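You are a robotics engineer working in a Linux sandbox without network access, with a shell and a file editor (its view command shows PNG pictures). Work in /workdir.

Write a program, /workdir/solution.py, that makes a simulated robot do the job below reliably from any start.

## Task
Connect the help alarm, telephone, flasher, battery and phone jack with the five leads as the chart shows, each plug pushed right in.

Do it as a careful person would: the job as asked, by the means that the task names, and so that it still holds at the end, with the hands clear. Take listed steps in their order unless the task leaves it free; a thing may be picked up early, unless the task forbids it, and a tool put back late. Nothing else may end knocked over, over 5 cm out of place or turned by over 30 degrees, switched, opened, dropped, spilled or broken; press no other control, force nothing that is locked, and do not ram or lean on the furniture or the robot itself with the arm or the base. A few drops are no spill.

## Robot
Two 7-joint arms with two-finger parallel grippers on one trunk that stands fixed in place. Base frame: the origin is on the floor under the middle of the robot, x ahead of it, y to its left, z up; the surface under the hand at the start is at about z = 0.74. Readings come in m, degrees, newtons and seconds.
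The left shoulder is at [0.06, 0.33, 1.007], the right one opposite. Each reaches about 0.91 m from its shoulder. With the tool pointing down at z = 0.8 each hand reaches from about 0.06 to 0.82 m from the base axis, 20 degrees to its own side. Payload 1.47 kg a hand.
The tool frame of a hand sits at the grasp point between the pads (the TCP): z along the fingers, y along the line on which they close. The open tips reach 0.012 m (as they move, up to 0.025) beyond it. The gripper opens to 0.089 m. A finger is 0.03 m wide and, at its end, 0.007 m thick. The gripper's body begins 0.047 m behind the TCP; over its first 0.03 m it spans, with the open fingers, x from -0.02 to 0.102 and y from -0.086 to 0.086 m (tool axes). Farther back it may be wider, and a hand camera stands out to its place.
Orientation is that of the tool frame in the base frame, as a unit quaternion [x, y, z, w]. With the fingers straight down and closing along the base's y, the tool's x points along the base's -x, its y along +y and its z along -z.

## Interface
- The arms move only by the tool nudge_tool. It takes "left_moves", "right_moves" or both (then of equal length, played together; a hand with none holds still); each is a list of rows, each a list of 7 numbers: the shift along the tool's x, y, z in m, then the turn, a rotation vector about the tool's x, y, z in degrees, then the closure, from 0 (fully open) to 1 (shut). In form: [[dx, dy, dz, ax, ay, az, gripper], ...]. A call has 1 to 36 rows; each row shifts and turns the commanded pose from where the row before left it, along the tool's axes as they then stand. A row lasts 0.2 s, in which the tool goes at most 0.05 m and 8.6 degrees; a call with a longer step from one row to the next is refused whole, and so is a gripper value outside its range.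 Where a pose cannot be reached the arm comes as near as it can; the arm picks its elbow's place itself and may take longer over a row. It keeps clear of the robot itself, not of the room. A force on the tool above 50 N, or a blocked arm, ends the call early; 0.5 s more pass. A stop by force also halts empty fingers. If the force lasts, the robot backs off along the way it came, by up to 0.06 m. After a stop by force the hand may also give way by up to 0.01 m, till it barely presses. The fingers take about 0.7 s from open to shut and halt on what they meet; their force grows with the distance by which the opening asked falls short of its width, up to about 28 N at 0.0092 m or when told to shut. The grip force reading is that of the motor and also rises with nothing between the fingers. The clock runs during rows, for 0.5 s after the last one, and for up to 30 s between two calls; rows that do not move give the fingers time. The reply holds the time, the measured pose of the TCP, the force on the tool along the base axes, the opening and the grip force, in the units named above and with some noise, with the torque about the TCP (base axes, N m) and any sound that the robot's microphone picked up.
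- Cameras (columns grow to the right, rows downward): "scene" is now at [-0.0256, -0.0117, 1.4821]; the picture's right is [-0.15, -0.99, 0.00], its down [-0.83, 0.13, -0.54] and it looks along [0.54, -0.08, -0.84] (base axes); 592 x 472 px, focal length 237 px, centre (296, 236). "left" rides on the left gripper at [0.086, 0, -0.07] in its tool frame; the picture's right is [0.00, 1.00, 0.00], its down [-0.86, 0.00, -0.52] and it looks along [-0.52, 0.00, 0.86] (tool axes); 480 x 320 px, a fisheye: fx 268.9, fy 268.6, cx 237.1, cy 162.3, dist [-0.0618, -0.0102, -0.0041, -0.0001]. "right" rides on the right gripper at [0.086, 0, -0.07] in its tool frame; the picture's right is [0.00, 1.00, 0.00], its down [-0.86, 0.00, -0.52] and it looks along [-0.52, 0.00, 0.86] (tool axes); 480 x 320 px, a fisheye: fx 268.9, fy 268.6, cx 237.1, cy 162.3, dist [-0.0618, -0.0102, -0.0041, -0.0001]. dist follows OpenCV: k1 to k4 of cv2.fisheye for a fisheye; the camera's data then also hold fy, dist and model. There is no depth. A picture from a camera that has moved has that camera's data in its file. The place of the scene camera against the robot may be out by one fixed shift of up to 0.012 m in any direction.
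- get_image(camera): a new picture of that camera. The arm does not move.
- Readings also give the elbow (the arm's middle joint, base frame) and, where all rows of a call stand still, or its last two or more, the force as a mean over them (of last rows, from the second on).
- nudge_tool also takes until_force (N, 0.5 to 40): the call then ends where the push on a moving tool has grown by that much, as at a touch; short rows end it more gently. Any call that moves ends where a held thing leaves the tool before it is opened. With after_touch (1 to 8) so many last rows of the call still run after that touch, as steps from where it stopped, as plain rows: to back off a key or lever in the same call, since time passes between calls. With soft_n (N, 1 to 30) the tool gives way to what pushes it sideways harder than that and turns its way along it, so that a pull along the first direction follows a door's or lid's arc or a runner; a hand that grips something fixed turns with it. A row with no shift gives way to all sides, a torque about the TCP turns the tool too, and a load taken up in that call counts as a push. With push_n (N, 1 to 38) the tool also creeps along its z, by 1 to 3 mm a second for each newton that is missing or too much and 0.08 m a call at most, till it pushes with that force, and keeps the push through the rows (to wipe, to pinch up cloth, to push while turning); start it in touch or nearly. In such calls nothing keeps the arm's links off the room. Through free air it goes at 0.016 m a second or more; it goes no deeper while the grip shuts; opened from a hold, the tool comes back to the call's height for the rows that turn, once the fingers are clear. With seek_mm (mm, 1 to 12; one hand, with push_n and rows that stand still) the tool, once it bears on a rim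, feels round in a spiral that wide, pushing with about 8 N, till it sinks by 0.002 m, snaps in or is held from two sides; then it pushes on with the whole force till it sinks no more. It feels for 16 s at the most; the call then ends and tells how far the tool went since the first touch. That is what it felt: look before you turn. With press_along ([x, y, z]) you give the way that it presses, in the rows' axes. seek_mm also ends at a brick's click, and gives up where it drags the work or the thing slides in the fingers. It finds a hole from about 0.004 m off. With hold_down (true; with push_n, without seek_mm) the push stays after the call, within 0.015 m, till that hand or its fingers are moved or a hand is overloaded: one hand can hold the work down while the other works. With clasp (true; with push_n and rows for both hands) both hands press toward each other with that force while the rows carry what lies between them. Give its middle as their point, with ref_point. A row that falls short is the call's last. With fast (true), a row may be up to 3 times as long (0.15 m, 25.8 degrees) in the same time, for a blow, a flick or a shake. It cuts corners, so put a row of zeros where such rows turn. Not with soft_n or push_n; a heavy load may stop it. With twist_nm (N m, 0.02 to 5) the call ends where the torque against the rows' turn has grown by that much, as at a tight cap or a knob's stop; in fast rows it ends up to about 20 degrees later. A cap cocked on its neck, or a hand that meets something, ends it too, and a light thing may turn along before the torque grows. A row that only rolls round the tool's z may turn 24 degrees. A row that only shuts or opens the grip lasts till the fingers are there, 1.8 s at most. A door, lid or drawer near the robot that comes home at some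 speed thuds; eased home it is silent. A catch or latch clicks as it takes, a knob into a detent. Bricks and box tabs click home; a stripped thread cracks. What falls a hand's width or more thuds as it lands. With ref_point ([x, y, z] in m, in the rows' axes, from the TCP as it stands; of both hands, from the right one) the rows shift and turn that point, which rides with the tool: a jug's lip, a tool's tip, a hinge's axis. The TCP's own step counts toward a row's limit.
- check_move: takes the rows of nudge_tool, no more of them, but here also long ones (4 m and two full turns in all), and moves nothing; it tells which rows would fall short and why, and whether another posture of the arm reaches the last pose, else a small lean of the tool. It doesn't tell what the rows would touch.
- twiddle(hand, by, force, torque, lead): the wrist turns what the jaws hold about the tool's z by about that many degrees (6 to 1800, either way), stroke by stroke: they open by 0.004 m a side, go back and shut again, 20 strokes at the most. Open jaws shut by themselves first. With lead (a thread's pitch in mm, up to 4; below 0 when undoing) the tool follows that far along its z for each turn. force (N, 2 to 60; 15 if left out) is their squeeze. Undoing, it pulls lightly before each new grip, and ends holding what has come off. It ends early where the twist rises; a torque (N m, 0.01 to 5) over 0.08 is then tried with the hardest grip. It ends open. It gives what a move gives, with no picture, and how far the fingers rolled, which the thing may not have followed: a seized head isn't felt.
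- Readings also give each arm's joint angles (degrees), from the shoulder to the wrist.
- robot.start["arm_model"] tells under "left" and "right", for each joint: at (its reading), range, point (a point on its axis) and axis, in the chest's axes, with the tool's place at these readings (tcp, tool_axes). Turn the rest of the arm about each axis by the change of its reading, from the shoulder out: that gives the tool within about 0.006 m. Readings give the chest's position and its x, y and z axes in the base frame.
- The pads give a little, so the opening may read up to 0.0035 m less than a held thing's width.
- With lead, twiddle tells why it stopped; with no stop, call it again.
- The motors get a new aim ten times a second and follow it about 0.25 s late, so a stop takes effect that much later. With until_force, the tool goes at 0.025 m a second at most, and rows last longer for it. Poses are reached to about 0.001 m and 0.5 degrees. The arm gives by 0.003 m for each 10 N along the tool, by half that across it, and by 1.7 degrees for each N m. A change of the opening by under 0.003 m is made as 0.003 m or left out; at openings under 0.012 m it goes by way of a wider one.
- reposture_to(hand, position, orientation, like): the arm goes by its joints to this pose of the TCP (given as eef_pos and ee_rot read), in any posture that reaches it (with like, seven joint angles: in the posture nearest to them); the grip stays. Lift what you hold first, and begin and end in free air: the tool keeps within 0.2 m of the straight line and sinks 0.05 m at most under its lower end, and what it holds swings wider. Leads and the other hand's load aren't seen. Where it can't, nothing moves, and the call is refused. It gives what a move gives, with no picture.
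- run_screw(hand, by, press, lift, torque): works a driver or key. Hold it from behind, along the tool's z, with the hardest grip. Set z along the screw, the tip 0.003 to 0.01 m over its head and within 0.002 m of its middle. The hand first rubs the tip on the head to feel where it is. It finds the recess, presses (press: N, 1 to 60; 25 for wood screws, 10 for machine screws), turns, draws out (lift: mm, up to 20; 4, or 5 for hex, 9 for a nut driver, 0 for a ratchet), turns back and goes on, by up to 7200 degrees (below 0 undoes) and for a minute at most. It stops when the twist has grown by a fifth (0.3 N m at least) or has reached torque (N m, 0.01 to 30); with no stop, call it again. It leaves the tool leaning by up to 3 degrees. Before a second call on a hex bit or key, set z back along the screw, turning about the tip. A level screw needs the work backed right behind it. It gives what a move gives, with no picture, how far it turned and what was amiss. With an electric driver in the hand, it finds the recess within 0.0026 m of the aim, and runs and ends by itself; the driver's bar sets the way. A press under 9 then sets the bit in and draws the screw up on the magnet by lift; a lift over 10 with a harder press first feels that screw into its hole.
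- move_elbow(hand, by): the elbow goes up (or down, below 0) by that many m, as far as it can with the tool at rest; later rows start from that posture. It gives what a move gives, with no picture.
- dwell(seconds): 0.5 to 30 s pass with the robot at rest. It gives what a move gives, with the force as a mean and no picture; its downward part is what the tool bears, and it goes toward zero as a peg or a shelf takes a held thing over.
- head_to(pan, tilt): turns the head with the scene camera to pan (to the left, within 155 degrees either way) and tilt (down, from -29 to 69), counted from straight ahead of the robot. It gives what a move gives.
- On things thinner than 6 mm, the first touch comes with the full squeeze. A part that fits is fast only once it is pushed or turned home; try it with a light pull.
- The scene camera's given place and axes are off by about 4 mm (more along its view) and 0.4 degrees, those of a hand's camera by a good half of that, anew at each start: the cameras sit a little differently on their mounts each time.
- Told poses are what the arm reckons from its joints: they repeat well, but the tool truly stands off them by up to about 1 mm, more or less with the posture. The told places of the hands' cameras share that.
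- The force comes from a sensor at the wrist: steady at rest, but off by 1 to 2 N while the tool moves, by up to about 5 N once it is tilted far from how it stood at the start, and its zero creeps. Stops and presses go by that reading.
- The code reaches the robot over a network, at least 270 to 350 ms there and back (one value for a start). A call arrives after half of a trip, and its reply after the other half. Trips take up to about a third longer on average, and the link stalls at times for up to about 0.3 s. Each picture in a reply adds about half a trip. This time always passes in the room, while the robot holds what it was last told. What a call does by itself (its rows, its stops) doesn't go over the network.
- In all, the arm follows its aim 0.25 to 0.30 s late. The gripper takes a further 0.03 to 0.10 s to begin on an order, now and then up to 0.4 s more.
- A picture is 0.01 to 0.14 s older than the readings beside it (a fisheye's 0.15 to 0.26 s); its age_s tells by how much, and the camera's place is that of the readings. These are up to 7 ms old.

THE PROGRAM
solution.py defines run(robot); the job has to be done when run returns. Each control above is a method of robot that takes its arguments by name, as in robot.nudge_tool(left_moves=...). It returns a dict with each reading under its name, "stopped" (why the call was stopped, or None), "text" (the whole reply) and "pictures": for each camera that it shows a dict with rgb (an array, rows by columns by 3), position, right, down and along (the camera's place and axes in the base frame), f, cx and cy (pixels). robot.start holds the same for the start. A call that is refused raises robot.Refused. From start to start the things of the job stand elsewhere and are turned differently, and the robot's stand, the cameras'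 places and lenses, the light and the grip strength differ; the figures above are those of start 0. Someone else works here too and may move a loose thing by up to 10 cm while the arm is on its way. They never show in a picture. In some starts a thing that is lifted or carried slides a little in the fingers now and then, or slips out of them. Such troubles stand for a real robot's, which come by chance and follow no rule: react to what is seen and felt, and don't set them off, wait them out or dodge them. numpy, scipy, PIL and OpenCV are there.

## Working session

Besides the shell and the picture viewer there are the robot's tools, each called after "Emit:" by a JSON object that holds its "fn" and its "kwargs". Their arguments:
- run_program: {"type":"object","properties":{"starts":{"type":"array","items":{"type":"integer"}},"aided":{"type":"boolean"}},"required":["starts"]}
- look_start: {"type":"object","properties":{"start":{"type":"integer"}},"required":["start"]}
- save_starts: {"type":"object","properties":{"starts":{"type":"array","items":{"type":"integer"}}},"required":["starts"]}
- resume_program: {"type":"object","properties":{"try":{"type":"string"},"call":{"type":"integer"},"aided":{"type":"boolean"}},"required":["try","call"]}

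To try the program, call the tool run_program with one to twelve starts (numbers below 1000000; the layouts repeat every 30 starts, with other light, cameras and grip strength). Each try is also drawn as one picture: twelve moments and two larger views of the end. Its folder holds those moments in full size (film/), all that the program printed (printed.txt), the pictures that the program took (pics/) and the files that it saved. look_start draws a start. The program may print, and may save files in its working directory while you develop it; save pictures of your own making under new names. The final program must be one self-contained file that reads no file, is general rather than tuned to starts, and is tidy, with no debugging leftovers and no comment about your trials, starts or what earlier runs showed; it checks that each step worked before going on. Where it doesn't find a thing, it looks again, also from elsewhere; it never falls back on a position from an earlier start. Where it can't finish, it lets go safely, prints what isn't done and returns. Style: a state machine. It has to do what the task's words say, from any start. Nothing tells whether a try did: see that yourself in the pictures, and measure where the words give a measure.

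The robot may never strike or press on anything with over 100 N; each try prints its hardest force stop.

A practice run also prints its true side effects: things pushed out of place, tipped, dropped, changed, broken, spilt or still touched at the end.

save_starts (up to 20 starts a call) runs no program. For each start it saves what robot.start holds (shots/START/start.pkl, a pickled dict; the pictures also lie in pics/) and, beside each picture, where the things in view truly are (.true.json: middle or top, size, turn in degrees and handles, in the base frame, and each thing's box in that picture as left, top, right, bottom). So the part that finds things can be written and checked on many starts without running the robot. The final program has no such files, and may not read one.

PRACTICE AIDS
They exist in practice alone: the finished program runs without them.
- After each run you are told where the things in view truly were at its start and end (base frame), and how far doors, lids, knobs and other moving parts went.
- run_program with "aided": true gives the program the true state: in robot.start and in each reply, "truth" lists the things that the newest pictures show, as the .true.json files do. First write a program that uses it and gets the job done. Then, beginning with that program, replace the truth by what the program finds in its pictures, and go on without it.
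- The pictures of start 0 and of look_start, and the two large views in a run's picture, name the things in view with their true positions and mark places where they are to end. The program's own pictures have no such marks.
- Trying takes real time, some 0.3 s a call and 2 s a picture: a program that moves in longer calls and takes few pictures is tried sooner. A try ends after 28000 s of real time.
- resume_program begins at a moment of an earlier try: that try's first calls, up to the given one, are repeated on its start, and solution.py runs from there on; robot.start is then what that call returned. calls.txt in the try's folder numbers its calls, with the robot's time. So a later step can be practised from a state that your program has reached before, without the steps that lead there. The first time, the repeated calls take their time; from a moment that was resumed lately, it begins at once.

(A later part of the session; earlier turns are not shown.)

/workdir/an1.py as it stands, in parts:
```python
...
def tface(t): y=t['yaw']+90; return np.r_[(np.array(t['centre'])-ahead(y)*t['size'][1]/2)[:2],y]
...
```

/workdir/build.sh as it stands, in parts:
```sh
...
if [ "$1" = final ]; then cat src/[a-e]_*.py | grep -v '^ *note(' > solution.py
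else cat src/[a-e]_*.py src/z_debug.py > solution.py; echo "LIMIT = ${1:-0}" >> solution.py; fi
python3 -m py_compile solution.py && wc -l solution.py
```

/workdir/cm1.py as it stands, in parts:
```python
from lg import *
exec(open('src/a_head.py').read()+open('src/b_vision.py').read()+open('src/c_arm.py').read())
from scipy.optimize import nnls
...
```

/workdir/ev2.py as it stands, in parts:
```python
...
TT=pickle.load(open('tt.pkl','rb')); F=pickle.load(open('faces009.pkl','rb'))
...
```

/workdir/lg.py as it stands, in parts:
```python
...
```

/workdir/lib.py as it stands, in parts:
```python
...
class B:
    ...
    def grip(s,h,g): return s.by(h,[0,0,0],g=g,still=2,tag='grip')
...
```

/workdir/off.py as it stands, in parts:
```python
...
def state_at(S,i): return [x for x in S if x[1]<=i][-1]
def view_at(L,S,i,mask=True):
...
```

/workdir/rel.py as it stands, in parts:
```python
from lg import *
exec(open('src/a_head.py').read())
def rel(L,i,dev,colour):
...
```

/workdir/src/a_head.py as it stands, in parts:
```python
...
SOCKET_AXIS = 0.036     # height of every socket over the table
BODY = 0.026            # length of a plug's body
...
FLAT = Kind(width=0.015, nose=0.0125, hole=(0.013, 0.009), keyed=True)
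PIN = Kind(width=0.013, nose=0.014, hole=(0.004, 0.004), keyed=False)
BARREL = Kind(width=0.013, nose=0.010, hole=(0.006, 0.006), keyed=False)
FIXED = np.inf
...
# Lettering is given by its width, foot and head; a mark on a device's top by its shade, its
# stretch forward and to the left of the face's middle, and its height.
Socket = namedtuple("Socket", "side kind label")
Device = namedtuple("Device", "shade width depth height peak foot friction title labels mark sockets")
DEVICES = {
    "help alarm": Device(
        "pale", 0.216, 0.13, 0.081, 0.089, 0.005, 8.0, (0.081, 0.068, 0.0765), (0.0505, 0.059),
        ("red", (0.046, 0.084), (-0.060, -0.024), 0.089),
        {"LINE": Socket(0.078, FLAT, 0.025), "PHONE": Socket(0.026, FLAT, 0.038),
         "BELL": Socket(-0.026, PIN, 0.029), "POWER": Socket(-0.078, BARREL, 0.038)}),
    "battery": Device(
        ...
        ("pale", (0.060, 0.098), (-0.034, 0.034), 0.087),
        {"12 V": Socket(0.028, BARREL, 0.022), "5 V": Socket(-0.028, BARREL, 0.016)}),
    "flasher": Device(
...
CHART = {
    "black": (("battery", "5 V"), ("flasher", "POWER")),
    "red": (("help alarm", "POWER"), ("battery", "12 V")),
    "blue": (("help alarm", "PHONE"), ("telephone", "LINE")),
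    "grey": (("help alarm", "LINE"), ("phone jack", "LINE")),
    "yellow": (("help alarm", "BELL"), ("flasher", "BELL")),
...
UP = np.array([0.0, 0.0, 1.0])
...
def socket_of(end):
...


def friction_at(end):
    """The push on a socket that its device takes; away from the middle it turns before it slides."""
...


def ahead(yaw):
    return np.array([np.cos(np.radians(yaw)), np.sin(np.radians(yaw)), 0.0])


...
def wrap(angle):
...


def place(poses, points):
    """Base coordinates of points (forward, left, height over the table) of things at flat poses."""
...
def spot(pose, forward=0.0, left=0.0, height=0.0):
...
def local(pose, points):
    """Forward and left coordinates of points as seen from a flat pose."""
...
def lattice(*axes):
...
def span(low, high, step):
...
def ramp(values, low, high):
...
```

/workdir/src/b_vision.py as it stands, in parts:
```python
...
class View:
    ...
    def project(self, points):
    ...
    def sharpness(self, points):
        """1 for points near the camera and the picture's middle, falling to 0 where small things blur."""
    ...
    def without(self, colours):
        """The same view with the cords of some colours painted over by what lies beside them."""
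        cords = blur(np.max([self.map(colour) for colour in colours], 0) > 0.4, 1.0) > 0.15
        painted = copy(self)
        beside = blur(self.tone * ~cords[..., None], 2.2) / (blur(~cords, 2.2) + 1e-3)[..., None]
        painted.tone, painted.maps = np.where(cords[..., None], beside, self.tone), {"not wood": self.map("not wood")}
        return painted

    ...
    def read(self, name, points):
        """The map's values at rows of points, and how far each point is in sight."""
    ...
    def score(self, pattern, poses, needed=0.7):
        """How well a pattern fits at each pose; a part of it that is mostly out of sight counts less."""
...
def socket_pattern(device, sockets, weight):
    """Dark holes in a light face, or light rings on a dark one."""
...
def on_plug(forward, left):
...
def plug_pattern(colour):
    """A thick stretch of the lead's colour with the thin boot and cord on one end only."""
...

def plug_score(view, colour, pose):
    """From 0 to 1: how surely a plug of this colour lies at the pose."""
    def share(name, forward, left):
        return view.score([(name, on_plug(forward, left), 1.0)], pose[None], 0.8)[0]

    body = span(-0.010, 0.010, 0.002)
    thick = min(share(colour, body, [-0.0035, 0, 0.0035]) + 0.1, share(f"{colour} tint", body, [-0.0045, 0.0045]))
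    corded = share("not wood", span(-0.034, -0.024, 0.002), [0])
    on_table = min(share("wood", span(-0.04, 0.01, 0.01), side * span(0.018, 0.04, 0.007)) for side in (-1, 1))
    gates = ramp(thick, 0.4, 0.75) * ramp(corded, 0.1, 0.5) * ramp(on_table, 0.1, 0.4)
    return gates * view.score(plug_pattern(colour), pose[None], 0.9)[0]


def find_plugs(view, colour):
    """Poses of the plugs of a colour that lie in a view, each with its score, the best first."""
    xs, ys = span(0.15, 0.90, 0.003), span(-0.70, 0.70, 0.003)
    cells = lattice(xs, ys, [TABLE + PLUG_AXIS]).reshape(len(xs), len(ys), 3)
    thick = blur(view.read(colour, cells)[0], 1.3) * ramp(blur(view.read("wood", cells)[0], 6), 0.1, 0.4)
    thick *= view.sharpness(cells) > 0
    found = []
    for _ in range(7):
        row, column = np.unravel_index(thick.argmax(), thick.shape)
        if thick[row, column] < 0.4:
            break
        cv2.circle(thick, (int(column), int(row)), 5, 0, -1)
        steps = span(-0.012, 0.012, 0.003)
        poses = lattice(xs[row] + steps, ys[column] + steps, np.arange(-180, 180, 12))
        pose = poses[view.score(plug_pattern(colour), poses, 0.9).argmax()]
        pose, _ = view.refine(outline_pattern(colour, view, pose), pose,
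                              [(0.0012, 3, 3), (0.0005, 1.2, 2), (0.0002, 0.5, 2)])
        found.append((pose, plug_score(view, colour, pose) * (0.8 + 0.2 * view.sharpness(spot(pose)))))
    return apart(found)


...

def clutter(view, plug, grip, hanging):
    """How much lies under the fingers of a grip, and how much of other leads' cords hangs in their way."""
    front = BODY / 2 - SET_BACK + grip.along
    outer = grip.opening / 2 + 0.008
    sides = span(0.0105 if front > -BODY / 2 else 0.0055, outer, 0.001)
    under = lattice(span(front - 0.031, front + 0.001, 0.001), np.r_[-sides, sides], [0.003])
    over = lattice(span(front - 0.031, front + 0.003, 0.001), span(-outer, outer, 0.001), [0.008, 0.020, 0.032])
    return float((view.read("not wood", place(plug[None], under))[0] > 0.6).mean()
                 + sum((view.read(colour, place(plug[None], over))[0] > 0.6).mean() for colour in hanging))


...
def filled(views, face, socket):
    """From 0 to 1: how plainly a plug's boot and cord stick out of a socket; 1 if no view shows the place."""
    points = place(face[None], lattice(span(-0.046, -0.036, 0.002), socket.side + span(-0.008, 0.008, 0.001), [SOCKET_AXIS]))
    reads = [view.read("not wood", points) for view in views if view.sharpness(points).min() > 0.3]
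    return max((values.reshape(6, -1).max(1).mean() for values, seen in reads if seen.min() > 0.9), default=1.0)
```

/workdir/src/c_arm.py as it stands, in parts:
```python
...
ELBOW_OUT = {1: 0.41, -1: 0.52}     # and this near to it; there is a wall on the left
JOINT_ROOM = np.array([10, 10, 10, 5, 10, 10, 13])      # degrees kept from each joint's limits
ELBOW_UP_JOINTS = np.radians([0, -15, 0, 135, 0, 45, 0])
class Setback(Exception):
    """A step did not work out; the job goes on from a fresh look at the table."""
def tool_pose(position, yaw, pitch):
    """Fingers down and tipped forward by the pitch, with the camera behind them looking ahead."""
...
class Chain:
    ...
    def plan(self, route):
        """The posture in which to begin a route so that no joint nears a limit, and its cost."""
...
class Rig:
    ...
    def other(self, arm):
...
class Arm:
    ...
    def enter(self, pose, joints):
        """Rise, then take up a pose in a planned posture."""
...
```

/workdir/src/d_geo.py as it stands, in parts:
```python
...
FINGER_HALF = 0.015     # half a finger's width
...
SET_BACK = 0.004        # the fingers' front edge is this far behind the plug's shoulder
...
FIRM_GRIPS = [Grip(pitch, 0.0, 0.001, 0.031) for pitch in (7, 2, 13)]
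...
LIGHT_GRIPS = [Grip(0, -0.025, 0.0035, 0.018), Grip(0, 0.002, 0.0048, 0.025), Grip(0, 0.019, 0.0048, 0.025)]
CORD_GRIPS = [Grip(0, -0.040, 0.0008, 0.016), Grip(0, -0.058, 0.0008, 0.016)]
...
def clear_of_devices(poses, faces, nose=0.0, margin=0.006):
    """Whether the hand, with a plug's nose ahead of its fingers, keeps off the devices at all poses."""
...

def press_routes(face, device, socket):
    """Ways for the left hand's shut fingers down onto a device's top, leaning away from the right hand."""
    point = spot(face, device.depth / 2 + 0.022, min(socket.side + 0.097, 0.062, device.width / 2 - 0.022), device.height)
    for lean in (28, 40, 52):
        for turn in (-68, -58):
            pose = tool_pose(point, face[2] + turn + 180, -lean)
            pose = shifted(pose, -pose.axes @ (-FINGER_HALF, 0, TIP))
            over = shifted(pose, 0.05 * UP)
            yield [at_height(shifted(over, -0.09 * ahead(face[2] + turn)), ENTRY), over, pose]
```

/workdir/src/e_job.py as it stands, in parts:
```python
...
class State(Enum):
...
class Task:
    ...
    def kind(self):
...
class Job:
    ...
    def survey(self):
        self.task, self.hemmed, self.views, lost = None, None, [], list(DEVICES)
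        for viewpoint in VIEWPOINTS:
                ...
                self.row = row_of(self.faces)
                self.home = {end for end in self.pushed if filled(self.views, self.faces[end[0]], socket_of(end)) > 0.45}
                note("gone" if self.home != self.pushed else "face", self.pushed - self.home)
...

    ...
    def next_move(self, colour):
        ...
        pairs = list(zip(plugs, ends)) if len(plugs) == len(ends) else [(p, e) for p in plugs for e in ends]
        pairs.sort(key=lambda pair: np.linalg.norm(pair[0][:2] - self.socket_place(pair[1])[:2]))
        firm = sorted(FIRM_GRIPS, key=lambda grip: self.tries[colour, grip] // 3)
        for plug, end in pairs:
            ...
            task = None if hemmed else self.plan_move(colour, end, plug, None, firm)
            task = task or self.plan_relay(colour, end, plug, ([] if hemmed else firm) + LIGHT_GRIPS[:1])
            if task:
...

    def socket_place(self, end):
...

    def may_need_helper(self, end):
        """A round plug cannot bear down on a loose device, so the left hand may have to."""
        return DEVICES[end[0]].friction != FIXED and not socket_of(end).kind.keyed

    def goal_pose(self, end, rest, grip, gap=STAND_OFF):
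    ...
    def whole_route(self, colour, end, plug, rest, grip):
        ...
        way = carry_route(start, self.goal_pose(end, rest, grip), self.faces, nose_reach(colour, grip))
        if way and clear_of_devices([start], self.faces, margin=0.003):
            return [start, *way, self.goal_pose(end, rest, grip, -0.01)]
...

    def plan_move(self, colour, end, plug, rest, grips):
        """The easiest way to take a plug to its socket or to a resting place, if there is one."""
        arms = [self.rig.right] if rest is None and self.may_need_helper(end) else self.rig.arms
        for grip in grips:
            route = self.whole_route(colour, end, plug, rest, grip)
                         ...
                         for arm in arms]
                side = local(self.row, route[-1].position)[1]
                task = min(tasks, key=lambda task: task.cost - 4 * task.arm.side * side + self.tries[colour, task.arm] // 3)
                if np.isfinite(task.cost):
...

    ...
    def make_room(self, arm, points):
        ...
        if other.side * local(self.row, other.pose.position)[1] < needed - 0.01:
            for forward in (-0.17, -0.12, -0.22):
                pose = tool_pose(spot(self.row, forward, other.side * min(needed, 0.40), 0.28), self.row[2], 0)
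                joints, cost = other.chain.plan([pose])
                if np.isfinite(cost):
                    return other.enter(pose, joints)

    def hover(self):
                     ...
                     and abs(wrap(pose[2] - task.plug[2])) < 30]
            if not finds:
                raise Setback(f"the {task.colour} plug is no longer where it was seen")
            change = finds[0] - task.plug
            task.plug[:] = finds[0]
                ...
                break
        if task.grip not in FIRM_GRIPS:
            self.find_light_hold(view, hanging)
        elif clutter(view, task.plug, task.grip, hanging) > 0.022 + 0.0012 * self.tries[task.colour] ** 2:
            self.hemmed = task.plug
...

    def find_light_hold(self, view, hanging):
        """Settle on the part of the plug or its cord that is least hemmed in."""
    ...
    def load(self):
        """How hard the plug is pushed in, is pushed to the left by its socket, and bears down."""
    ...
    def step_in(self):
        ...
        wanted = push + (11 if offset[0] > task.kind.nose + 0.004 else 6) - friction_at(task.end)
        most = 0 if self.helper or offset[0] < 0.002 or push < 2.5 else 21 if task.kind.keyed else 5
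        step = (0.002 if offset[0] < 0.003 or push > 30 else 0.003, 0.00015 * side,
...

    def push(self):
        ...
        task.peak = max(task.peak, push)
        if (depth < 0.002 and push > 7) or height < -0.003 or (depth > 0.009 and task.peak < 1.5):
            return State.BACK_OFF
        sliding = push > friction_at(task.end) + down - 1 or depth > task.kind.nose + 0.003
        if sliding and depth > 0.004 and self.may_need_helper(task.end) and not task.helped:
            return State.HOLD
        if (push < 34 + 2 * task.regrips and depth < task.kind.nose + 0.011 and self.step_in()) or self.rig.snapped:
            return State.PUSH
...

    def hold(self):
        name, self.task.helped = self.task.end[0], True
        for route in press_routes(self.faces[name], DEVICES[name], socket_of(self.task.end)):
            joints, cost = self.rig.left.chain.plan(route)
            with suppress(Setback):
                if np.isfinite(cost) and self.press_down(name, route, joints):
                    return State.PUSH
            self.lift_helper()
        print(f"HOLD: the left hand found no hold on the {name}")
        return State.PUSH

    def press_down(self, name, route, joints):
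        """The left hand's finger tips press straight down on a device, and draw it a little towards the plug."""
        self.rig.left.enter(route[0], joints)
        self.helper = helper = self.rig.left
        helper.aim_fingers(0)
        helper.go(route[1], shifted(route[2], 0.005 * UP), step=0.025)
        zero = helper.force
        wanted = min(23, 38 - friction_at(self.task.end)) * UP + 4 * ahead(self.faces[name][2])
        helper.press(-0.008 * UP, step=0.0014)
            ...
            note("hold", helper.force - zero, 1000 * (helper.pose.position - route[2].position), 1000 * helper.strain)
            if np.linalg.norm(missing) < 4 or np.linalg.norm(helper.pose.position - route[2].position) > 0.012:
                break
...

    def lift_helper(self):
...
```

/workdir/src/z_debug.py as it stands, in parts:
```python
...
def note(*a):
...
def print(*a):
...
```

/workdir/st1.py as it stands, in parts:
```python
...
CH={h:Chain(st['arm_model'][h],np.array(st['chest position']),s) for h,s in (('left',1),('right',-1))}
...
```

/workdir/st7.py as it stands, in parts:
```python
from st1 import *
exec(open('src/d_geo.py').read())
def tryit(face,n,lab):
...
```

View /workdir/v/a.png

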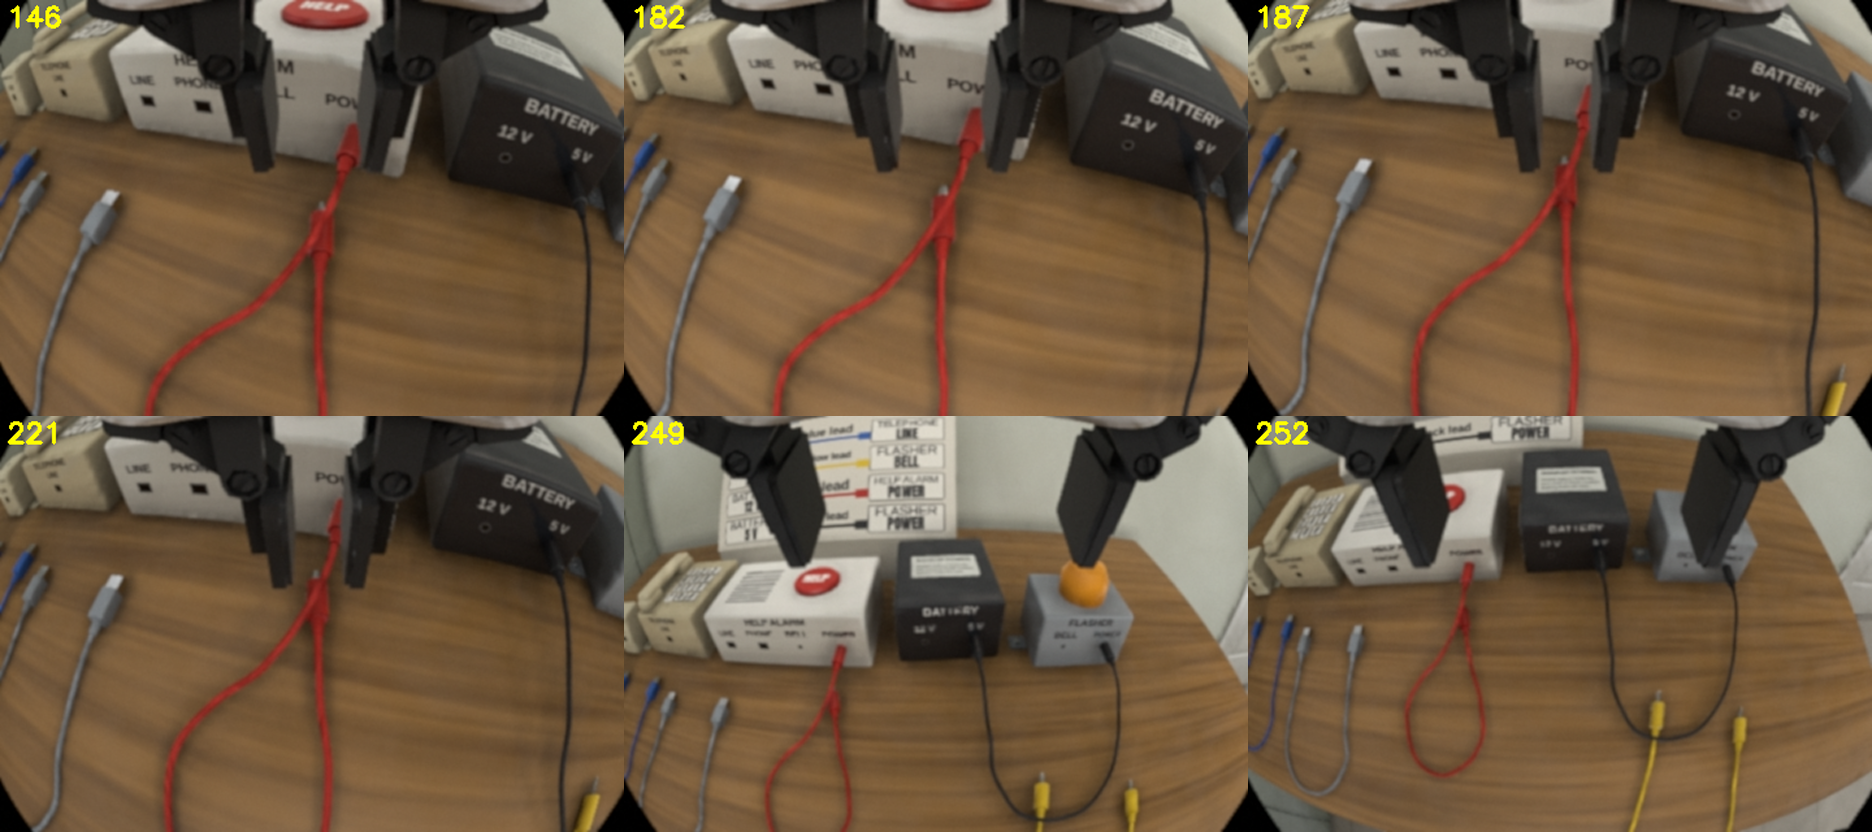

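```bash
cd /workdir && cat ev6.py | head -40; python3 nt.py 12 62 456 640 | grep -E "HOVER|PRINT" | cut -c1-170; python3 lg.py 12 62 448 459 | cut -c1-200; python3 nt.py 12 63 283 301 all | cut -c1-420
```

```text
# offline: replay survey + choose on logged pictures
from off import *
class FakeRobot:
    Refused=Exception
    def __init__(s,st): s.start=st
def job_at(L,S,i):
    """Job with the state after the survey whose CHOOSE is at call i"""
    k=[j for j,x in enumerate(S) if x[0]=='choose' and x[1]==i][0]; sv=S[k-1]
    J=Job(FakeRobot(L[0][2])); J.faces={n:f.copy() for n,f in sv[2]['faces'].items()}; J.home=set(sv[2]['home']); J.row=sv[2]['row']
    I=[j for j in range(sv[1],i) if L[j][0]=='get_image']; V=[view_at(L,S,j,False) for j in I]
    def look_round(*a):
        f,o=V[:2],V[2:4]; del V[:4]; return f,o
    J.look_round=look_round; return J,I
if __name__=='__main__':
  for run,s in [a.split(':') for a in sys.argv[1:]]:
    L,S=load(run,s)
    for k,(n,i,sn) in enumerate(S):
        if n=='choose' and S[k-1][0]=='survey':
            J,I=job_at(L,S,i); t0=time.time(); J.survey(); t1=time.time(); J.choose(); t=J.task
            miss=[c for c in CHART if len(J.plugs[c])!=len(J.open_ends(c))]
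            print(s,i,'miss',miss,'%.1fs %.1fs'%(t1-t0,time.time()-t1),t and (t.colour,t.end,t.arm.name,t.rest,t.grip.pitch))
HOVER call 456 t 906 real 1796 yellow [flasher BELL] left [ 0.3854 -0.2514 11.6   ] None [7 0.0000 0.0010 0.0310] 0.20 [ 50.  42.  26.  59. -24.  81. -96.]
  458 PRINT HOVER: reposture_to was refused: it found no way there; nothing moved
HOVER call 473 t 928 real 1829 yellow [flasher BELL] left [ 0.3924 -0.2516 13.8   ] None [7 0.0000 0.0010 0.0310] 0.20 [ 50.  44.  25.  57. -24.  82. -94.]
  475 PRINT HOVER: reposture_to was refused: it found no way there; nothing moved
HOVER call 491 t 953 real 1863 yellow [flasher BELL] left [ 0.3919 -0.2465 25.7   ] None [7 0.0000 0.0010 0.0310] 0.25 [ 49.  46.  29.  54. -27.  85. -82.]
  493 PRINT HOVER: reposture_to was refused: it found no way there; nothing moved
HOVER call 509 t 977 real 1899 yellow [flasher BELL] right [ 0.3868 -0.2531 12.8   ] None [2 0.0000 0.0010 0.0310] 1.67 [ 137.   45. -134.  142.   33.   73.  151.]
HOVER call 513 t 993 real 1916 yellow [flasher BELL] left [ 0.392 -0.251 17.5  ] [ 0.4631 -0.2152  3.32  ] [0 -0.0250 0.0035 0.0180] 0.20 [ 51.  45.  23.  55. -16.  83. -
  516 PRINT HOVER: reposture_to was refused: it found no way there; nothing moved
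HOVER call 524 t 1012 real 1941 yellow [flasher BELL] right [ 0.3829 -0.252   9.7   ] None [2 0.0000 0.0010 0.0310] 1.71 [ 137.   46. -134.  143.   33.   74.  154.]
HOVER call 530 t 1030 real 1959 yellow [flasher BELL] right [ 0.3905 -0.2491 23.5   ] [ 0.4619 -0.1952 31.08  ] [0 -0.0250 0.0035 0.0180] 0.98 [ 134.   50. -133.  143.   
HOVER call 555 t 1084 real 2071 yellow [flasher BELL] right [ 0.4615 -0.191  27.5   ] None [2 0.0000 0.0010 0.0310] 1.02 [ -79.   41.  112.  126.  -39.   73. -157.]
  583 PRINT the yellow plug is in BELL of the flasher
HOVER call 591 t 1145 real 2185 yellow [help alarm BELL] right [ 0.3596 -0.1456 39.5   ] [ 0.3165 -0.0983 21.2   ] [2 0.0000 0.0010 0.0310] 1.19 [ -86.   45.  129.  139. 
HOVER call 595 t 1156 real 2199 yellow [help alarm BELL] right [ 0.3638 -0.1439 37.8   ] [ 0.3279 -0.0725 21.2   ] [0 -0.0250 0.0035 0.0180] 1.08 [ -91.   45.  133.  141.
HOVER call 620 t 1208 real 2316 yellow [help alarm BELL] right [ 0.3117 -0.0535 55.2   ] None [2 0.0000 0.0010 0.0310] 0.36 [ -53.   57.  120.  134.  -48.   84. -146.]
448 repost t 899.7 {'hand': 'right'} l [0.3262, 0.3847, 1.0201] F [-0.9, -0.6, 0.2] w 0.0883 r [0.3536, -0.0607, 0.9996] F [-0.2, -0.3, -0.4] w 0.0175  
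449 repost t 901.2 {'hand': 'left'} l [0.3303, 0.3192, 0.9998] F [-1.2, -0.6, -0.2] w 0.0883 r [0.3534, -0.0602, 1.0002] F [-0.6, -0.4, -0.2] w 0.0175  
450 nudge_ t 902.8 {} l [0.3303, 0.3192, 0.9998] F [-1.18, -0.73, -0.23] w 0.0883 r [0.3535, -0.0603, 1.0002] F [-0.62, -0.31, -0.24] w 0.0888  
451 get_image {'camera': 'right'}
452 get_image {'camera': 'left'}
453 nudge_ t 905.8 {} l [0.3305, 0.319, 1.0004] F [-0.82, -0.79, 0.04] w 0.0883 r [0.354, -0.0606, 1.0] F [-0.66, -0.01, 0.02] w 0.0888  
454 get_image {'camera': 'right'}
455 get_image {'camera': 'left'}
456 repost t 910.5 {'hand': 'right'} l [0.3304, 0.3189, 1.0004] F [-0.5, -1.0, -0.1] w 0.0883 r [0.3667, -0.2697, 1.0195] F [-0.2, 0.3, 0.1] w 0.0888  
457 reposture_to it found no way there; nothing moved
458 repost t 913.2 {'hand': 'right'} l [0.3303, 0.3192, 1.0004] F [-0.9, -1.2, -0.1] w 0.0883 r [0.3534, -0.0603, 1.0002] F [-0.4, -0.6, -0.2] w 0.0888  
  283 PRINT the blue plug is in LINE of the telephone
SURVEY call 283 t 565 real 936
  292 face help alarm [  0.669    0.0284 -12.72  ] 3.37
  292 face battery [ 0.6363 -0.1674 -9.72  ] 3.38
  292 face flasher [  0.5875  -0.3223 -13.14  ] 2.90
  292 face telephone [  0.7237   0.2345 -15.84  ] 3.70
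  292 face phone jack [  0.7507   0.3788 -13.8   ] 3.67
  292 gone {('flasher', 'POWER')}
  292 plugs [[[  0.6123   0.2136 -12.4   ] 0.99 grey] [[  0.5955   0.1151 -12.7   ] 0.96 grey] [[  0.6557   0.2618 161.3   ] 0.92 blue] [[  0.4392  -0.2069 -23.    ] 0.91 yellow] [[ 0.6006 -0.0306  3.    ] 0.88 red] [[  0.3964  -0
  300 face set()
  300 plugs [[[  0.6123   0.2136 -12.4   ] 0.99 grey] [[  0.5955   0.1151 -12.7   ] 0.96 grey] [[  0.3953  -0.2915 -28.6   ] 0.96 yellow] [[  0.4411  -0.2065 -27.5   ] 0.93 yellow] [[  0.6557   0.2618 161.3   ] 0.92 blue] [[ 0.600
  300 PRINT CHOOSE: no way is seen for the blue lead
HOVER call 300 t 590 real 1007 grey [help alarm LINE] left [  0.5955   0.1151 -12.7   ] None [7 0.0000 0.0010 0.0310] 0.53 [ -34.   29.   68.  100.  -32.   65. -150.]
```

```bash
cd /workdir && cat > ev7.py <<'E'
from off import *
def hole(views,name,face,socket):
    D=DEVICES[name]; best=-9
    for v in views:
        p=spot(face,0,socket.side,SOCKET_AXIS)
        if v.sharpness(p)<0.2: continue
        moves=lattice(span(-.002,.002,.001),span(-.002,.002,.001),[0]); poses=np.column_stack([place(face,moves)[:,:2],np.full(len(moves),face[2])])
        best=max(best,v.score(socket_pattern(D,[socket],1.0),poses,0.9).max())
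    return best
def fill2(views,face,socket,a,b):
    fw=span(a,b,0.002)
    points = place(face[None], lattice(fw, socket.side + span(-0.008, 0.008, 0.001), [SOCKET_AXIS]))
    reads = [view.read("not wood", points) for view in views if view.sharpness(points).min() > 0.3]
    return max((values.reshape(len(fw), -1).max(1).mean() for values, seen in reads if seen.min() > 0.9), default=2.0)
rows=[]
for run,s in [a.split(':') for a in sys.argv[1:]]:
    L,S=load(run,s); pushed=set()
    for k,(n,i,sn) in enumerate(S):
        if n=='release': pushed.add(sn['task']['end'])
        if n=='choose' and S[k-1][0]=='survey':
            I=[j for j in range(S[k-1][1],i) if L[j][0]=='get_image'][:4]; V=[view_at(L,S,j,False) for j in I]
            for c,ends in CHART.items():
                for e in ends:
                    if c=='grey' and s in('62','65') and i>290: continue
                    f=sn['faces'][e[0]]; so=socket_of(e)
                    rows.append((run,s,i,e,e in pushed,filled(V,f,so),fill2(V,f,so,-0.038,-0.030),hole(V,e[0],f,so)))
pickle.dump(rows,open('/tmp/ev7.pkl','wb'))
for e in [e for ends in CHART.values() for e in ends]:
    for p in (True,False):
        R=np.array([r[5:] for r in rows if r[3]==e and r[4]==p])
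        if len(R): print(e,p,len(R),*[np.percentile(R[:,j],[0,10,50,90,100]).round(2) for j in range(3)])
E
python3 ev7.py 12:62 12:63 12:65
```

```text
('battery', '5 V') True 84 [0.99 1.   1.   1.   1.  ] [1. 1. 1. 1. 1.] [0.01 0.05 0.11 0.19 0.26]
('battery', '5 V') False 4 [0.   0.   0.   0.01 0.01] [0.   0.01 0.08 0.3  0.37] [0.04 0.05 0.1  0.23 0.28]
('flasher', 'POWER') True 80 [0.63 0.73 0.99 1.   1.  ] [0.91 0.96 1.   1.   1.  ] [0.15 0.16 0.2  0.33 0.35]
('flasher', 'POWER') False 8 [0.   0.   0.01 0.07 0.08] [0.01 0.17 0.39 0.54 0.67] [0.19 0.2  0.31 0.42 0.5 ]
('help alarm', 'POWER') True 76 [1. 1. 1. 1. 1.] [1. 1. 1. 1. 1.] [0.12 0.13 0.14 0.17 0.22]
('help alarm', 'POWER') False 12 [0.   0.   0.   0.1  0.27] [0.   0.19 0.32 0.68 0.89] [0.29 0.31 0.35 0.49 0.5 ]
('battery', '12 V') True 51 [1. 1. 1. 1. 1.] [1. 1. 1. 1. 1.] [0.16 0.2  0.26 0.29 0.33]
('battery', '12 V') False 37 [0.   0.   0.   0.   0.03] [0.   0.09 0.16 0.23 0.32] [0.02 0.03 0.06 0.2  0.28]
('help alarm', 'PHONE') True 44 [1. 1. 1. 1. 1.] [1. 1. 1. 1. 1.] [0.12 0.13 0.14 0.17 0.18]
('help alarm', 'PHONE') False 44 [0.   0.   0.03 0.12 0.41] [0.   0.31 0.44 0.6  0.95] [0.41 0.43 0.47 0.52 0.61]
('telephone', 'LINE') True 65 [1. 1. 1. 1. 1.] [1. 1. 1. 1. 1.] [0.1  0.12 0.14 0.18 0.21]
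('telephone', 'LINE') False 23 [0.   0.   0.   0.04 0.31] [0.   0.01 0.2  0.25 0.85] [0.45 0.5  0.52 0.58 0.63]
('help alarm', 'LINE') True 16 [1. 1. 1. 1. 1.] [1. 1. 1. 1. 1.] [0.05 0.05 0.07 0.09 0.09]
('help alarm', 'LINE') False 32 [0.   0.   0.   0.   0.26] [0.   0.08 0.16 0.27 0.89] [0.37 0.38 0.5  0.56 0.64]
('phone jack', 'LINE') True 15 [1. 1. 1. 1. 1.] [1. 1. 1. 1. 1.] [0.06 0.07 0.08 0.1  0.1 ]
('phone jack', 'LINE') False 33 [0.02 0.03 0.06 0.09 1.  ] [0.3  0.34 0.43 0.5  2.  ] [-9.    0.46  0.47  0.53  0.55]
('help alarm', 'BELL') True 25 [1. 1. 1. 1. 1.] [1. 1. 1. 1. 1.] [0.04 0.05 0.06 0.07 0.09]
('help alarm', 'BELL') False 63 [0.   0.   0.01 0.07 0.37] [0.   0.31 0.4  0.53 0.92] [0.22 0.25 0.3  0.44 0.47]
('flasher', 'BELL') True 36 [1. 1. 1. 1. 1.] [1. 1. 1. 1. 1.] [-0.    0.02  0.04  0.06  0.1 ]
('flasher', 'BELL') False 52 [0.   0.   0.02 0.1  0.15] [0.   0.34 0.38 0.43 0.72] [0.12 0.13 0.23 0.32 0.44]
```

```bash
cd /workdir && python3 - <<'E'
from off import *
L,S=load(12,63)
for i0,I in((253,(248,249,251,252)),(292,(287,288,290,291))):
    f=state_at(S,300)[2]['faces']['flasher']; so=socket_of(('flasher','POWER'))
    points = place(f[None], lattice(span(-0.046, -0.036, 0.002), so.side + span(-0.008, 0.008, 0.001), [SOCKET_AXIS]))
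    for j in I:
        v=view_at(L,S,j,False); val,seen=v.read('not wood',points)
        print(j,v.sharpness(points).min().round(2),seen.min().round(2),val.reshape(6,-1).max(1).round(2), val.reshape(6,-1).argmax(1))
E
python3 nt.py 12 63 244 262 all | grep -E "face|gone" | cut -c1-100
```

```text
248 0.0 0.0 [0. 0. 0. 0. 0. 0.] [0 0 0 0 0 0]
249 0.52 1.0 [0.86 0.89 0.97 0.95 0.95 0.99] [9 9 9 8 9 9]
251 0.0 0.0 [0. 0. 0. 0. 0. 0.] [0 0 0 0 0 0]
252 0.52 1.0 [0.29 0.35 0.41 0.48 0.54 0.6 ] [9 9 9 8 9 9]
287 0.52 1.0 [0.88 0.86 0.9  0.94 0.99 1.  ] [9 9 9 9 8 7]
288 0.0 0.0 [0. 0. 0. 0. 0. 0.] [0 0 0 0 0 0]
290 0.52 1.0 [0.21 0.27 0.33 0.43 0.57 0.73] [9 8 8 8 8 8]
291 0.0 0.0 [0. 0. 0. 0. 0. 0.] [0 0 0 0 0 0]
  253 face help alarm [  0.6691   0.0284 -12.9   ] 3.32
  253 face battery [ 0.6356 -0.1703 -8.3   ] 3.41
  253 face flasher [  0.5871  -0.3218 -13.02  ] 2.92
  253 face telephone [  0.7234   0.2348 -16.02  ] 3.84
  253 face phone jack [  0.7504   0.3788 -13.86  ] 3.77
  253 gone {('flasher', 'POWER')}
  261 face set()
```

```bash
cd /workdir && python3 - <<'E'
from off import *
L,S=load(12,62)
out=[]
v=view_at(L,S,5,False); F=state_at(S,12)[2]['faces']
for name,h in (('telephone',0.081),('telephone',0.085),('help alarm',0.081),('help alarm',0.089)):
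    fw=np.arange(0.20,-0.02,-0.0005); lf=np.arange(0.12,-0.12,-0.0005)
    P=place(F[name],lattice(fw,lf,[h])).reshape(len(fw),len(lf),3)
    im=cv2.remap(v.picture['rgb'],v.project(P).astype(np.float32),None,cv2.INTER_CUBIC)[...,::-1].copy()
    for k in np.arange(0,0.2,0.02): y=int((0.2-k)/0.0005); cv2.line(im,(0,y),(479,y),(0,255,0),1) if 0 else cv2.line(im,(0,y),(12,y),(0,255,0),1); cv2.putText(im,'%d'%round(k*1000),(14,y+4),0,0.4,(0,255,0))
    for k in np.arange(-0.1,0.11,0.02): x=int((0.12-k)/0.0005); cv2.line(im,(x,0),(x,12),(0,255,0),1); cv2.putText(im,'%d'%round(k*1000),(x-12,24),0,0.4,(0,255,0))
    out.append(im)
cv2.imwrite('v/a.png',np.hstack(out[1:]))
print({t['name'] for x in L for t in x[2].get('truth',[])})
E
```

```text
{'black lead', 'grey plug', 'grey lead', 'red plug', 'yellow plug', 'yellow lead', 'big button telephone', 'blue plug', 'backup power pack', 'red lead', 'blue lead', 'help alarm unit', 'black plug'}
```

View /workdir/v/a.png

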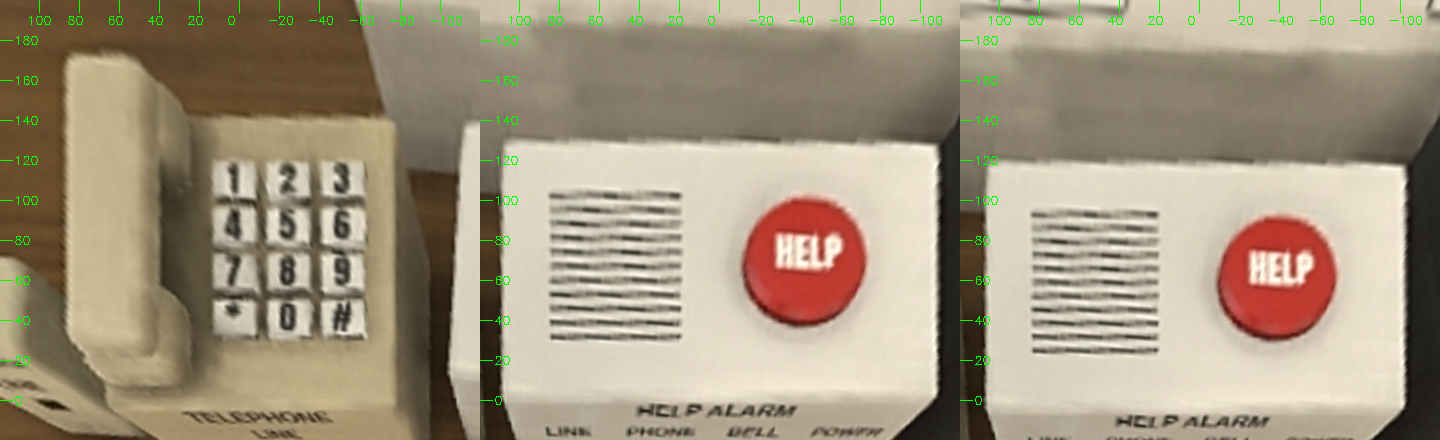

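```bash
cd /workdir && cp -r src /tmp/src_012 && python3 - <<'E'
import re
def sub(f,a,b,n=1):
    s=open(f).read(); assert s.count(a)>=1,(f,a); assert n==0 or s.count(a)==n,(f,a,s.count(a)); open(f,'w').write(s.replace(a,b))
A,B,C,D,E=['src/'+x for x in('a_head.py','b_vision.py','c_arm.py','d_geo.py','e_job.py')]
sub(A,'''# stretch forward and to the left of the face's middle, and its height.
Socket = namedtuple("Socket", "side kind label")''','''# stretch forward and to the left of the face's middle, and its height. A socket's hold is the
# bare place on the top (forward, left) where the other hand may hold the device down.
Socket = namedtuple("Socket", "side kind label hold", defaults=[None])''')
sub(A,'''        {"LINE": Socket(0.078, FLAT, 0.025), "PHONE": Socket(0.026, FLAT, 0.038),
         "BELL": Socket(-0.026, PIN, 0.029), "POWER": Socket(-0.078, BARREL, 0.038)}),''',
'''        {"LINE": Socket(0.078, FLAT, 0.025, (0.098, 0.002)), "PHONE": Socket(0.026, FLAT, 0.038, (0.098, 0.002)),
         "BELL": Socket(-0.026, PIN, 0.029, (0.087, 0.062)), "POWER": Socket(-0.078, BARREL, 0.038, (0.087, 0.019))}),''')
sub(A,'''{"12 V": Socket(0.028, BARREL, 0.022), "5 V": Socket(-0.028, BARREL, 0.016)}),''','''{"12 V": Socket(0.028, BARREL, 0.022, (0.105, 0.035)), "5 V": Socket(-0.028, BARREL, 0.016, (0.105, 0.035))}),''')
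sub(A,'''def ahead(yaw):''','''def bears_down(end):
    """A flat plug near the middle of its device can keep it from sliding by bearing down."""
    return socket_of(end).kind.keyed and abs(socket_of(end).side) < DEVICES[end[0]].width / 4


def ahead(yaw):''')
sub(B,'''        pose = poses[view.score(plug_pattern(colour), poses, 0.9).argmax()]
''','''        pose = poses[(view.score(plug_pattern(colour), poses, 0.9) * likely(poses[:, 2])).argmax()]
''')
sub(B,'''plug_score(view, colour, pose) * (0.8 + 0.2 * view.sharpness(spot(pose)))))''','''plug_score(view, colour, pose) * likely(pose[2]) * (0.8 + 0.2 * view.sharpness(spot(pose)))))''')
sub(B,'''def find_plugs(view, colour):''','''def likely(yaw):
    """A plug that seems to point back at the robot has more often a cord lying across its nose."""
    return 1 - 0.2 * ramp(np.abs(wrap(yaw)), 100, 140)


def find_plugs(view, colour):''')
sub(B,'''def clutter(view, plug, grip, hanging):
    """How much lies under the fingers of a grip, and how much of other leads' cords hangs in their way."""
    front = BODY / 2 - SET_BACK + grip.along
    outer = grip.opening / 2 + 0.008
    sides = span(0.0105 if front > -BODY / 2 else 0.0055, outer, 0.001)
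    under = lattice(span(front - 0.031, front + 0.001, 0.001), np.r_[-sides, sides], [0.003])
''','''def clutter(view, plug, grip, hanging):
    """How much lies under the fingers of a grip, and how much of other leads' cords hangs in their way."""
    front = BODY / 2 - SET_BACK + grip.along
    outer = grip.opening / 2 + 0.008
    sides = span(0.0105 if front > -BODY / 2 else 0.0055, outer, 0.001)
    under = lattice(span(front - 0.031, front + 0.001, 0.001), np.r_[-sides, sides], [0.003])
''')
sub(B,'''lattice(span(-0.046, -0.036, 0.002), socket.side + span(-0.008, 0.008, 0.001), [SOCKET_AXIS]))''','''lattice(span(-0.044, -0.034, 0.002), socket.side + span(-0.008, 0.008, 0.001), [SOCKET_AXIS]))''')
sub(D,'''def press_routes(face, device, socket):
    """Ways for the left hand's shut fingers down onto a device's top, leaning away from the right hand."""
    point = spot(face, device.depth / 2 + 0.022, min(socket.side + 0.097, 0.062, device.width / 2 - 0.022), device.height)
    for lean in (28, 40, 52):
        for turn in (-68, -58):
''','''def press_routes(face, device, socket, side):
    """Ways for a hand's shut fingers down onto a device's top, leaning to its own side."""
    point = spot(face, *socket.hold, device.height)
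    for lean in (28, 40, 52):
        for turn in (-68 * side, -58 * side):
''')
sub(E,'socket_of(end)) > 0.45}','socket_of(end)) > 0.3}')
sub(E,'''        pairs.sort(key=lambda pair: np.linalg.norm(pair[0][:2] - self.socket_place(pair[1])[:2]))
''','''        pairs.sort(key=lambda pair: (self.covers_mate(plugs, *pair), np.linalg.norm(pair[0][:2] - self.socket_place(pair[1])[:2])))
''')
sub(E,'''    def may_need_helper(self, end):
        """A round plug cannot bear down on a loose device, so the left hand may have to."""
        return DEVICES[end[0]].friction != FIXED and not socket_of(end).kind.keyed
''','''    def covers_mate(self, plugs, plug, end):
        """Whether the cord from a socket would hang over or across the lead's other plug."""
        own, socket = local(self.row, plug)[1], local(self.row, self.socket_place(end))[1]
        mates = [local(self.row, mate)[1] for mate in plugs if mate is not plug]
        return any(np.sign(own - mate) * (socket - mate) < 0.06 for mate in mates)

    def arms_for(self, end):
        """The arms that leave the other hand a way to the place where the device is held down."""
        socket = socket_of(end)
        return [arm for arm in self.rig.arms if not socket.hold or arm.side * (socket.side - socket.hold[1]) > -0.02]

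    def clear_of_plugs(self, plug, grip):
        """Whether the fingers come down clear of the plugs that stick out of sockets."""
        fingers = spot(plug, BODY / 2 - SET_BACK + grip.along - FINGER_HALF)
        return all((np.abs(local(self.faces[end[0]], fingers) - (-0.025, socket_of(end).side)) > (0.042, 0.034)).any()
                   for end in self.home)
''')
sub(E,'''        if way and clear_of_devices([start], self.faces, margin=0.003):''','''        if way and clear_of_devices([start], self.faces, margin=0.003) and self.clear_of_plugs(plug, grip):''')
sub(E,'''        arms = [self.rig.right] if rest is None and self.may_need_helper(end) else self.rig.arms
''','''        arms = self.arms_for(end) if rest is None else self.rig.arms
''')
sub(E,'''                side = local(self.row, route[-1].position)[1]
''','''                side = local(self.row, (route[0].position + route[-1].position) / 2)[1]
''')
sub(E,'''([] if hemmed else firm) + LIGHT_GRIPS[:1])''','''([] if hemmed else firm) + LIGHT_GRIPS[:1] + CORD_GRIPS[-1:])''')
sub(E,'''            for forward in (-0.17, -0.12, -0.22):
                pose = tool_pose(spot(self.row, forward, other.side * min(needed, 0.40), 0.28), self.row[2], 0)
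                joints, cost = other.chain.plan([pose])
                if np.isfinite(cost):
                    return other.enter(pose, joints)
''','''            for side, forward in lattice(np.minimum(needed, HAND_OUT[other.side]), [-0.17, -0.12, -0.22, -0.05]):
                pose = tool_pose(spot(self.row, forward, other.side * side, 0.28), self.row[2], 0)
                joints, cost = other.chain.plan([pose])
                if np.isfinite(cost):
                    return other.enter(pose, joints)
''')
sub(C,'''JOINT_ROOM =''','''HAND_OUT = {1: (0.40, 0.33), -1: (0.60, 0.50, 0.40)}        # how far aside of the row's middle a hand may wait
JOINT_ROOM =''')
sub(E,'''            if not finds:
                raise Setback(f"the {task.colour} plug is no longer where it was seen")
            change =''','''            if not finds:
                break
            change =''')
sub(E,'''        if task.grip not in FIRM_GRIPS:
            self.find_light_hold(view, hanging)
        elif clutter(''','''        if not finds and colour_share(view, task.colour, task.plug) < 0.6:
            raise Setback(f"the {task.colour} plug is no longer where it was seen")
        if task.grip not in FIRM_GRIPS:
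            self.find_light_hold(view, hanging)
        elif not finds or clutter(''')
sub(B,'''def plug_score(view, colour, pose):''','''def colour_share(view, colour, pose):
    """How much of a plug's body at this pose shows its colour."""
    return view.score([(colour, on_plug(span(-0.010, 0.010, 0.002), [-0.0035, 0, 0.0035]), 1.0)], pose[None], 0.8)[0]


def plug_score(view, colour, pose):''')
sub(B,'''    body = span(-0.010, 0.010, 0.002)
    thick = min(share(colour, body, [-0.0035, 0, 0.0035]) + 0.1, share(f"{colour} tint", body, [-0.0045, 0.0045]))
''','''    thick = min(colour_share(view, colour, pose) + 0.1, share(f"{colour} tint", span(-0.010, 0.010, 0.002), [-0.0045, 0.0045]))
''')
sub(E,'''else 21 if task.kind.keyed else 5''','''else 16 if bears_down(task.end) else 5''')
sub(E,'''        if (depth < 0.002 and push > 7) or height < -0.003 or (depth > 0.009 and task.peak < 1.5):
            return State.BACK_OFF
        sliding = push > friction_at(task.end) + down - 1 or depth > task.kind.nose + 0.003
        if sliding and depth > 0.004 and self.may_need_helper(task.end) and not task.helped:
            return State.HOLD
''','''        if (depth < 0.002 and push > 7) or (depth > 0.009 and task.peak < 1.5):
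            return State.BACK_OFF
        if height < -0.003:
            return State.REGRIP if down > 3 else State.BACK_OFF
        if bears_down(task.end):
            sliding = depth > task.kind.nose + 0.005
        else:
            sliding = depth > task.kind.nose + 0.003 or (depth > 0.004 and push > friction_at(task.end) + down - 1)
        if (sliding or FORCE_HOLD and depth > 0.005) and socket_of(task.end).hold and not task.helped:
            return State.HOLD
''')
sub(E,'''        name, self.task.helped = self.task.end[0], True
        for route in press_routes(self.faces[name], DEVICES[name], socket_of(self.task.end)):
            joints, cost = self.rig.left.chain.plan(route)
            with suppress(Setback):
                if np.isfinite(cost) and self.press_down(name, route, joints):
                    return State.PUSH
            self.lift_helper()
        print(f"HOLD: the left hand found no hold on the {name}")
        return State.PUSH

    def press_down(self, name, route, joints):
        """The left hand's finger tips press straight down on a device, and draw it a little towards the plug."""
        self.rig.left.enter(route[0], joints)
        self.helper = helper = self.rig.left
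''','''        task, helper, name = self.task, self.rig.other(self.task.arm), self.task.end[0]
        task.helped = True
        for route in press_routes(self.faces[name], DEVICES[name], socket_of(task.end), helper.side):
            joints, cost = helper.chain.plan(route)
            note("route", cost)
            with suppress(Setback):
                if np.isfinite(cost) and self.press_down(helper, name, route, joints):
                    return State.PUSH
            self.lift_helper()
        print(f"HOLD: the {helper.name} hand found no hold on the {name}")
        return State.PUSH

    def press_down(self, helper, name, route, joints):
        """The finger tips press straight down on a device, and draw it a little towards the plug."""
        helper.enter(route[0], joints)
        self.helper = helper
''')
sub(E,'''            if np.linalg.norm(missing) < 4 or''','''            if np.linalg.norm(missing) < 4 or''')
sub(E,'''wanted = min(23, 38 - friction_at(self.task.end)) * UP''','''wanted = min(23, 42 - friction_at(self.task.end)) * UP''')
open('src/z_debug.py','a').write('FORCE_HOLD = True\n')
E
./build.sh 0 && cat > st9.py <<'E'
# is the helper plannable on all layouts?
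from off import *
F=pickle.load(open('faces009.pkl','rb')); print(type(F),len(F)); print(list(F.items())[0] if isinstance(F,dict) else F[0])
E
python3 st9.py | cut -c1-600; sed -n 1,25p st7.py
```

```text
1605 solution.py
<class 'dict'> 12
(31, {'help alarm': array([0.5495, 0.0216, 5.4   ]), 'battery': array([ 0.5834, -0.176 , 11.68  ]), 'flasher': array([ 0.6097, -0.3247,  8.5   ]), 'telephone': array([ 0.5238,  0.2201, 12.22  ]), 'phone jack': array([0.505 , 0.3868, 8.16  ])})
from st1 import *
exec(open('src/d_geo.py').read())
def tryit(face,n,lab):
    return ''.join('%d'%min(9,2*c) if c<99 else '-' for c in [CH['left'].plan(r)[1] for r in press_routes(face,DEVICES[n],DEVICES[n].sockets[lab])])
for s,f in F.items(): print(s,[tryit(f[n],n,l) for n,l in (('help alarm','POWER'),('help alarm','BELL'),('battery','5 V'))],f['battery']*[1000,1000,1])
for s in range(30):
    t=TT[s].get(TN['battery'])
    if t: p=tface(t,'battery'); print(s,tryit(p,'battery','5 V'),end='; ')
```

```bash
cd /workdir && sed -n 1,30p st1.py | cut -c1-220; cat > st7.py <<'E'
from st1 import *
exec(open('src/d_geo.py').read())
def tryit(face,n,lab,h):
    return ''.join('%d'%min(9,2*c) if c<99 else '-' for c in [CH[h].plan(r)[1] for r in press_routes(face,DEVICES[n],DEVICES[n].sockets[lab],1 if h=='left' else -1)])
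for s in range(30):
    t=TT[s].get(TN['help alarm']); b=TT[s].get(TN['battery'])
    if t:
        p=tface(t,'help alarm'); print(s,(p*[1000,1000,1]).round(),tryit(p,'help alarm','LINE','right'),tryit(p,'help alarm','BELL','left'),tryit(p,'help alarm','POWER','left'), b and tryit(tface(b,'battery'),'battery','5 V','left'))
E
python3 st7.py
```

```text
from ev2 import *
exec(open('src/c_arm.py').read())
import lib
print(np.abs(tool_pose([0,0,0],20,7).axes-lib.tool_R(20,7)).max())
st=pickle.load(open('shots/0/start.pkl','rb'))
CH={h:Chain(st['arm_model'][h],np.array(st['chest position']),s) for h,s in (('left',1),('right',-1))}
if __name__=='__main__':
  for h in CH:
    p=tool_pose([.55,.33*CH[h].side,1.0],0,7); t0=time.time(); Q=CH[h].postures(p); pos,ax,J,el=CH[h].forward(Q); print(time.time()-t0)
    for i in (0,3,4,11,12,23,24): print(np.degrees(Q[i]),el[i]*1000,(pos[i]-p.position)*1000)
2.220446049250313e-16
2 [515. 139.   4.] 000000 000000 000000 000000
11 [559. -58.   3.] 000000 000000 000000 -00000
12 [689.  -6. -15.] 000000 ---000 ---000 None
26 [572. -80.  -3.] 000000 000000 000000 -00000
27 [590. 213.  18.] -----0 000000 000000 None
```

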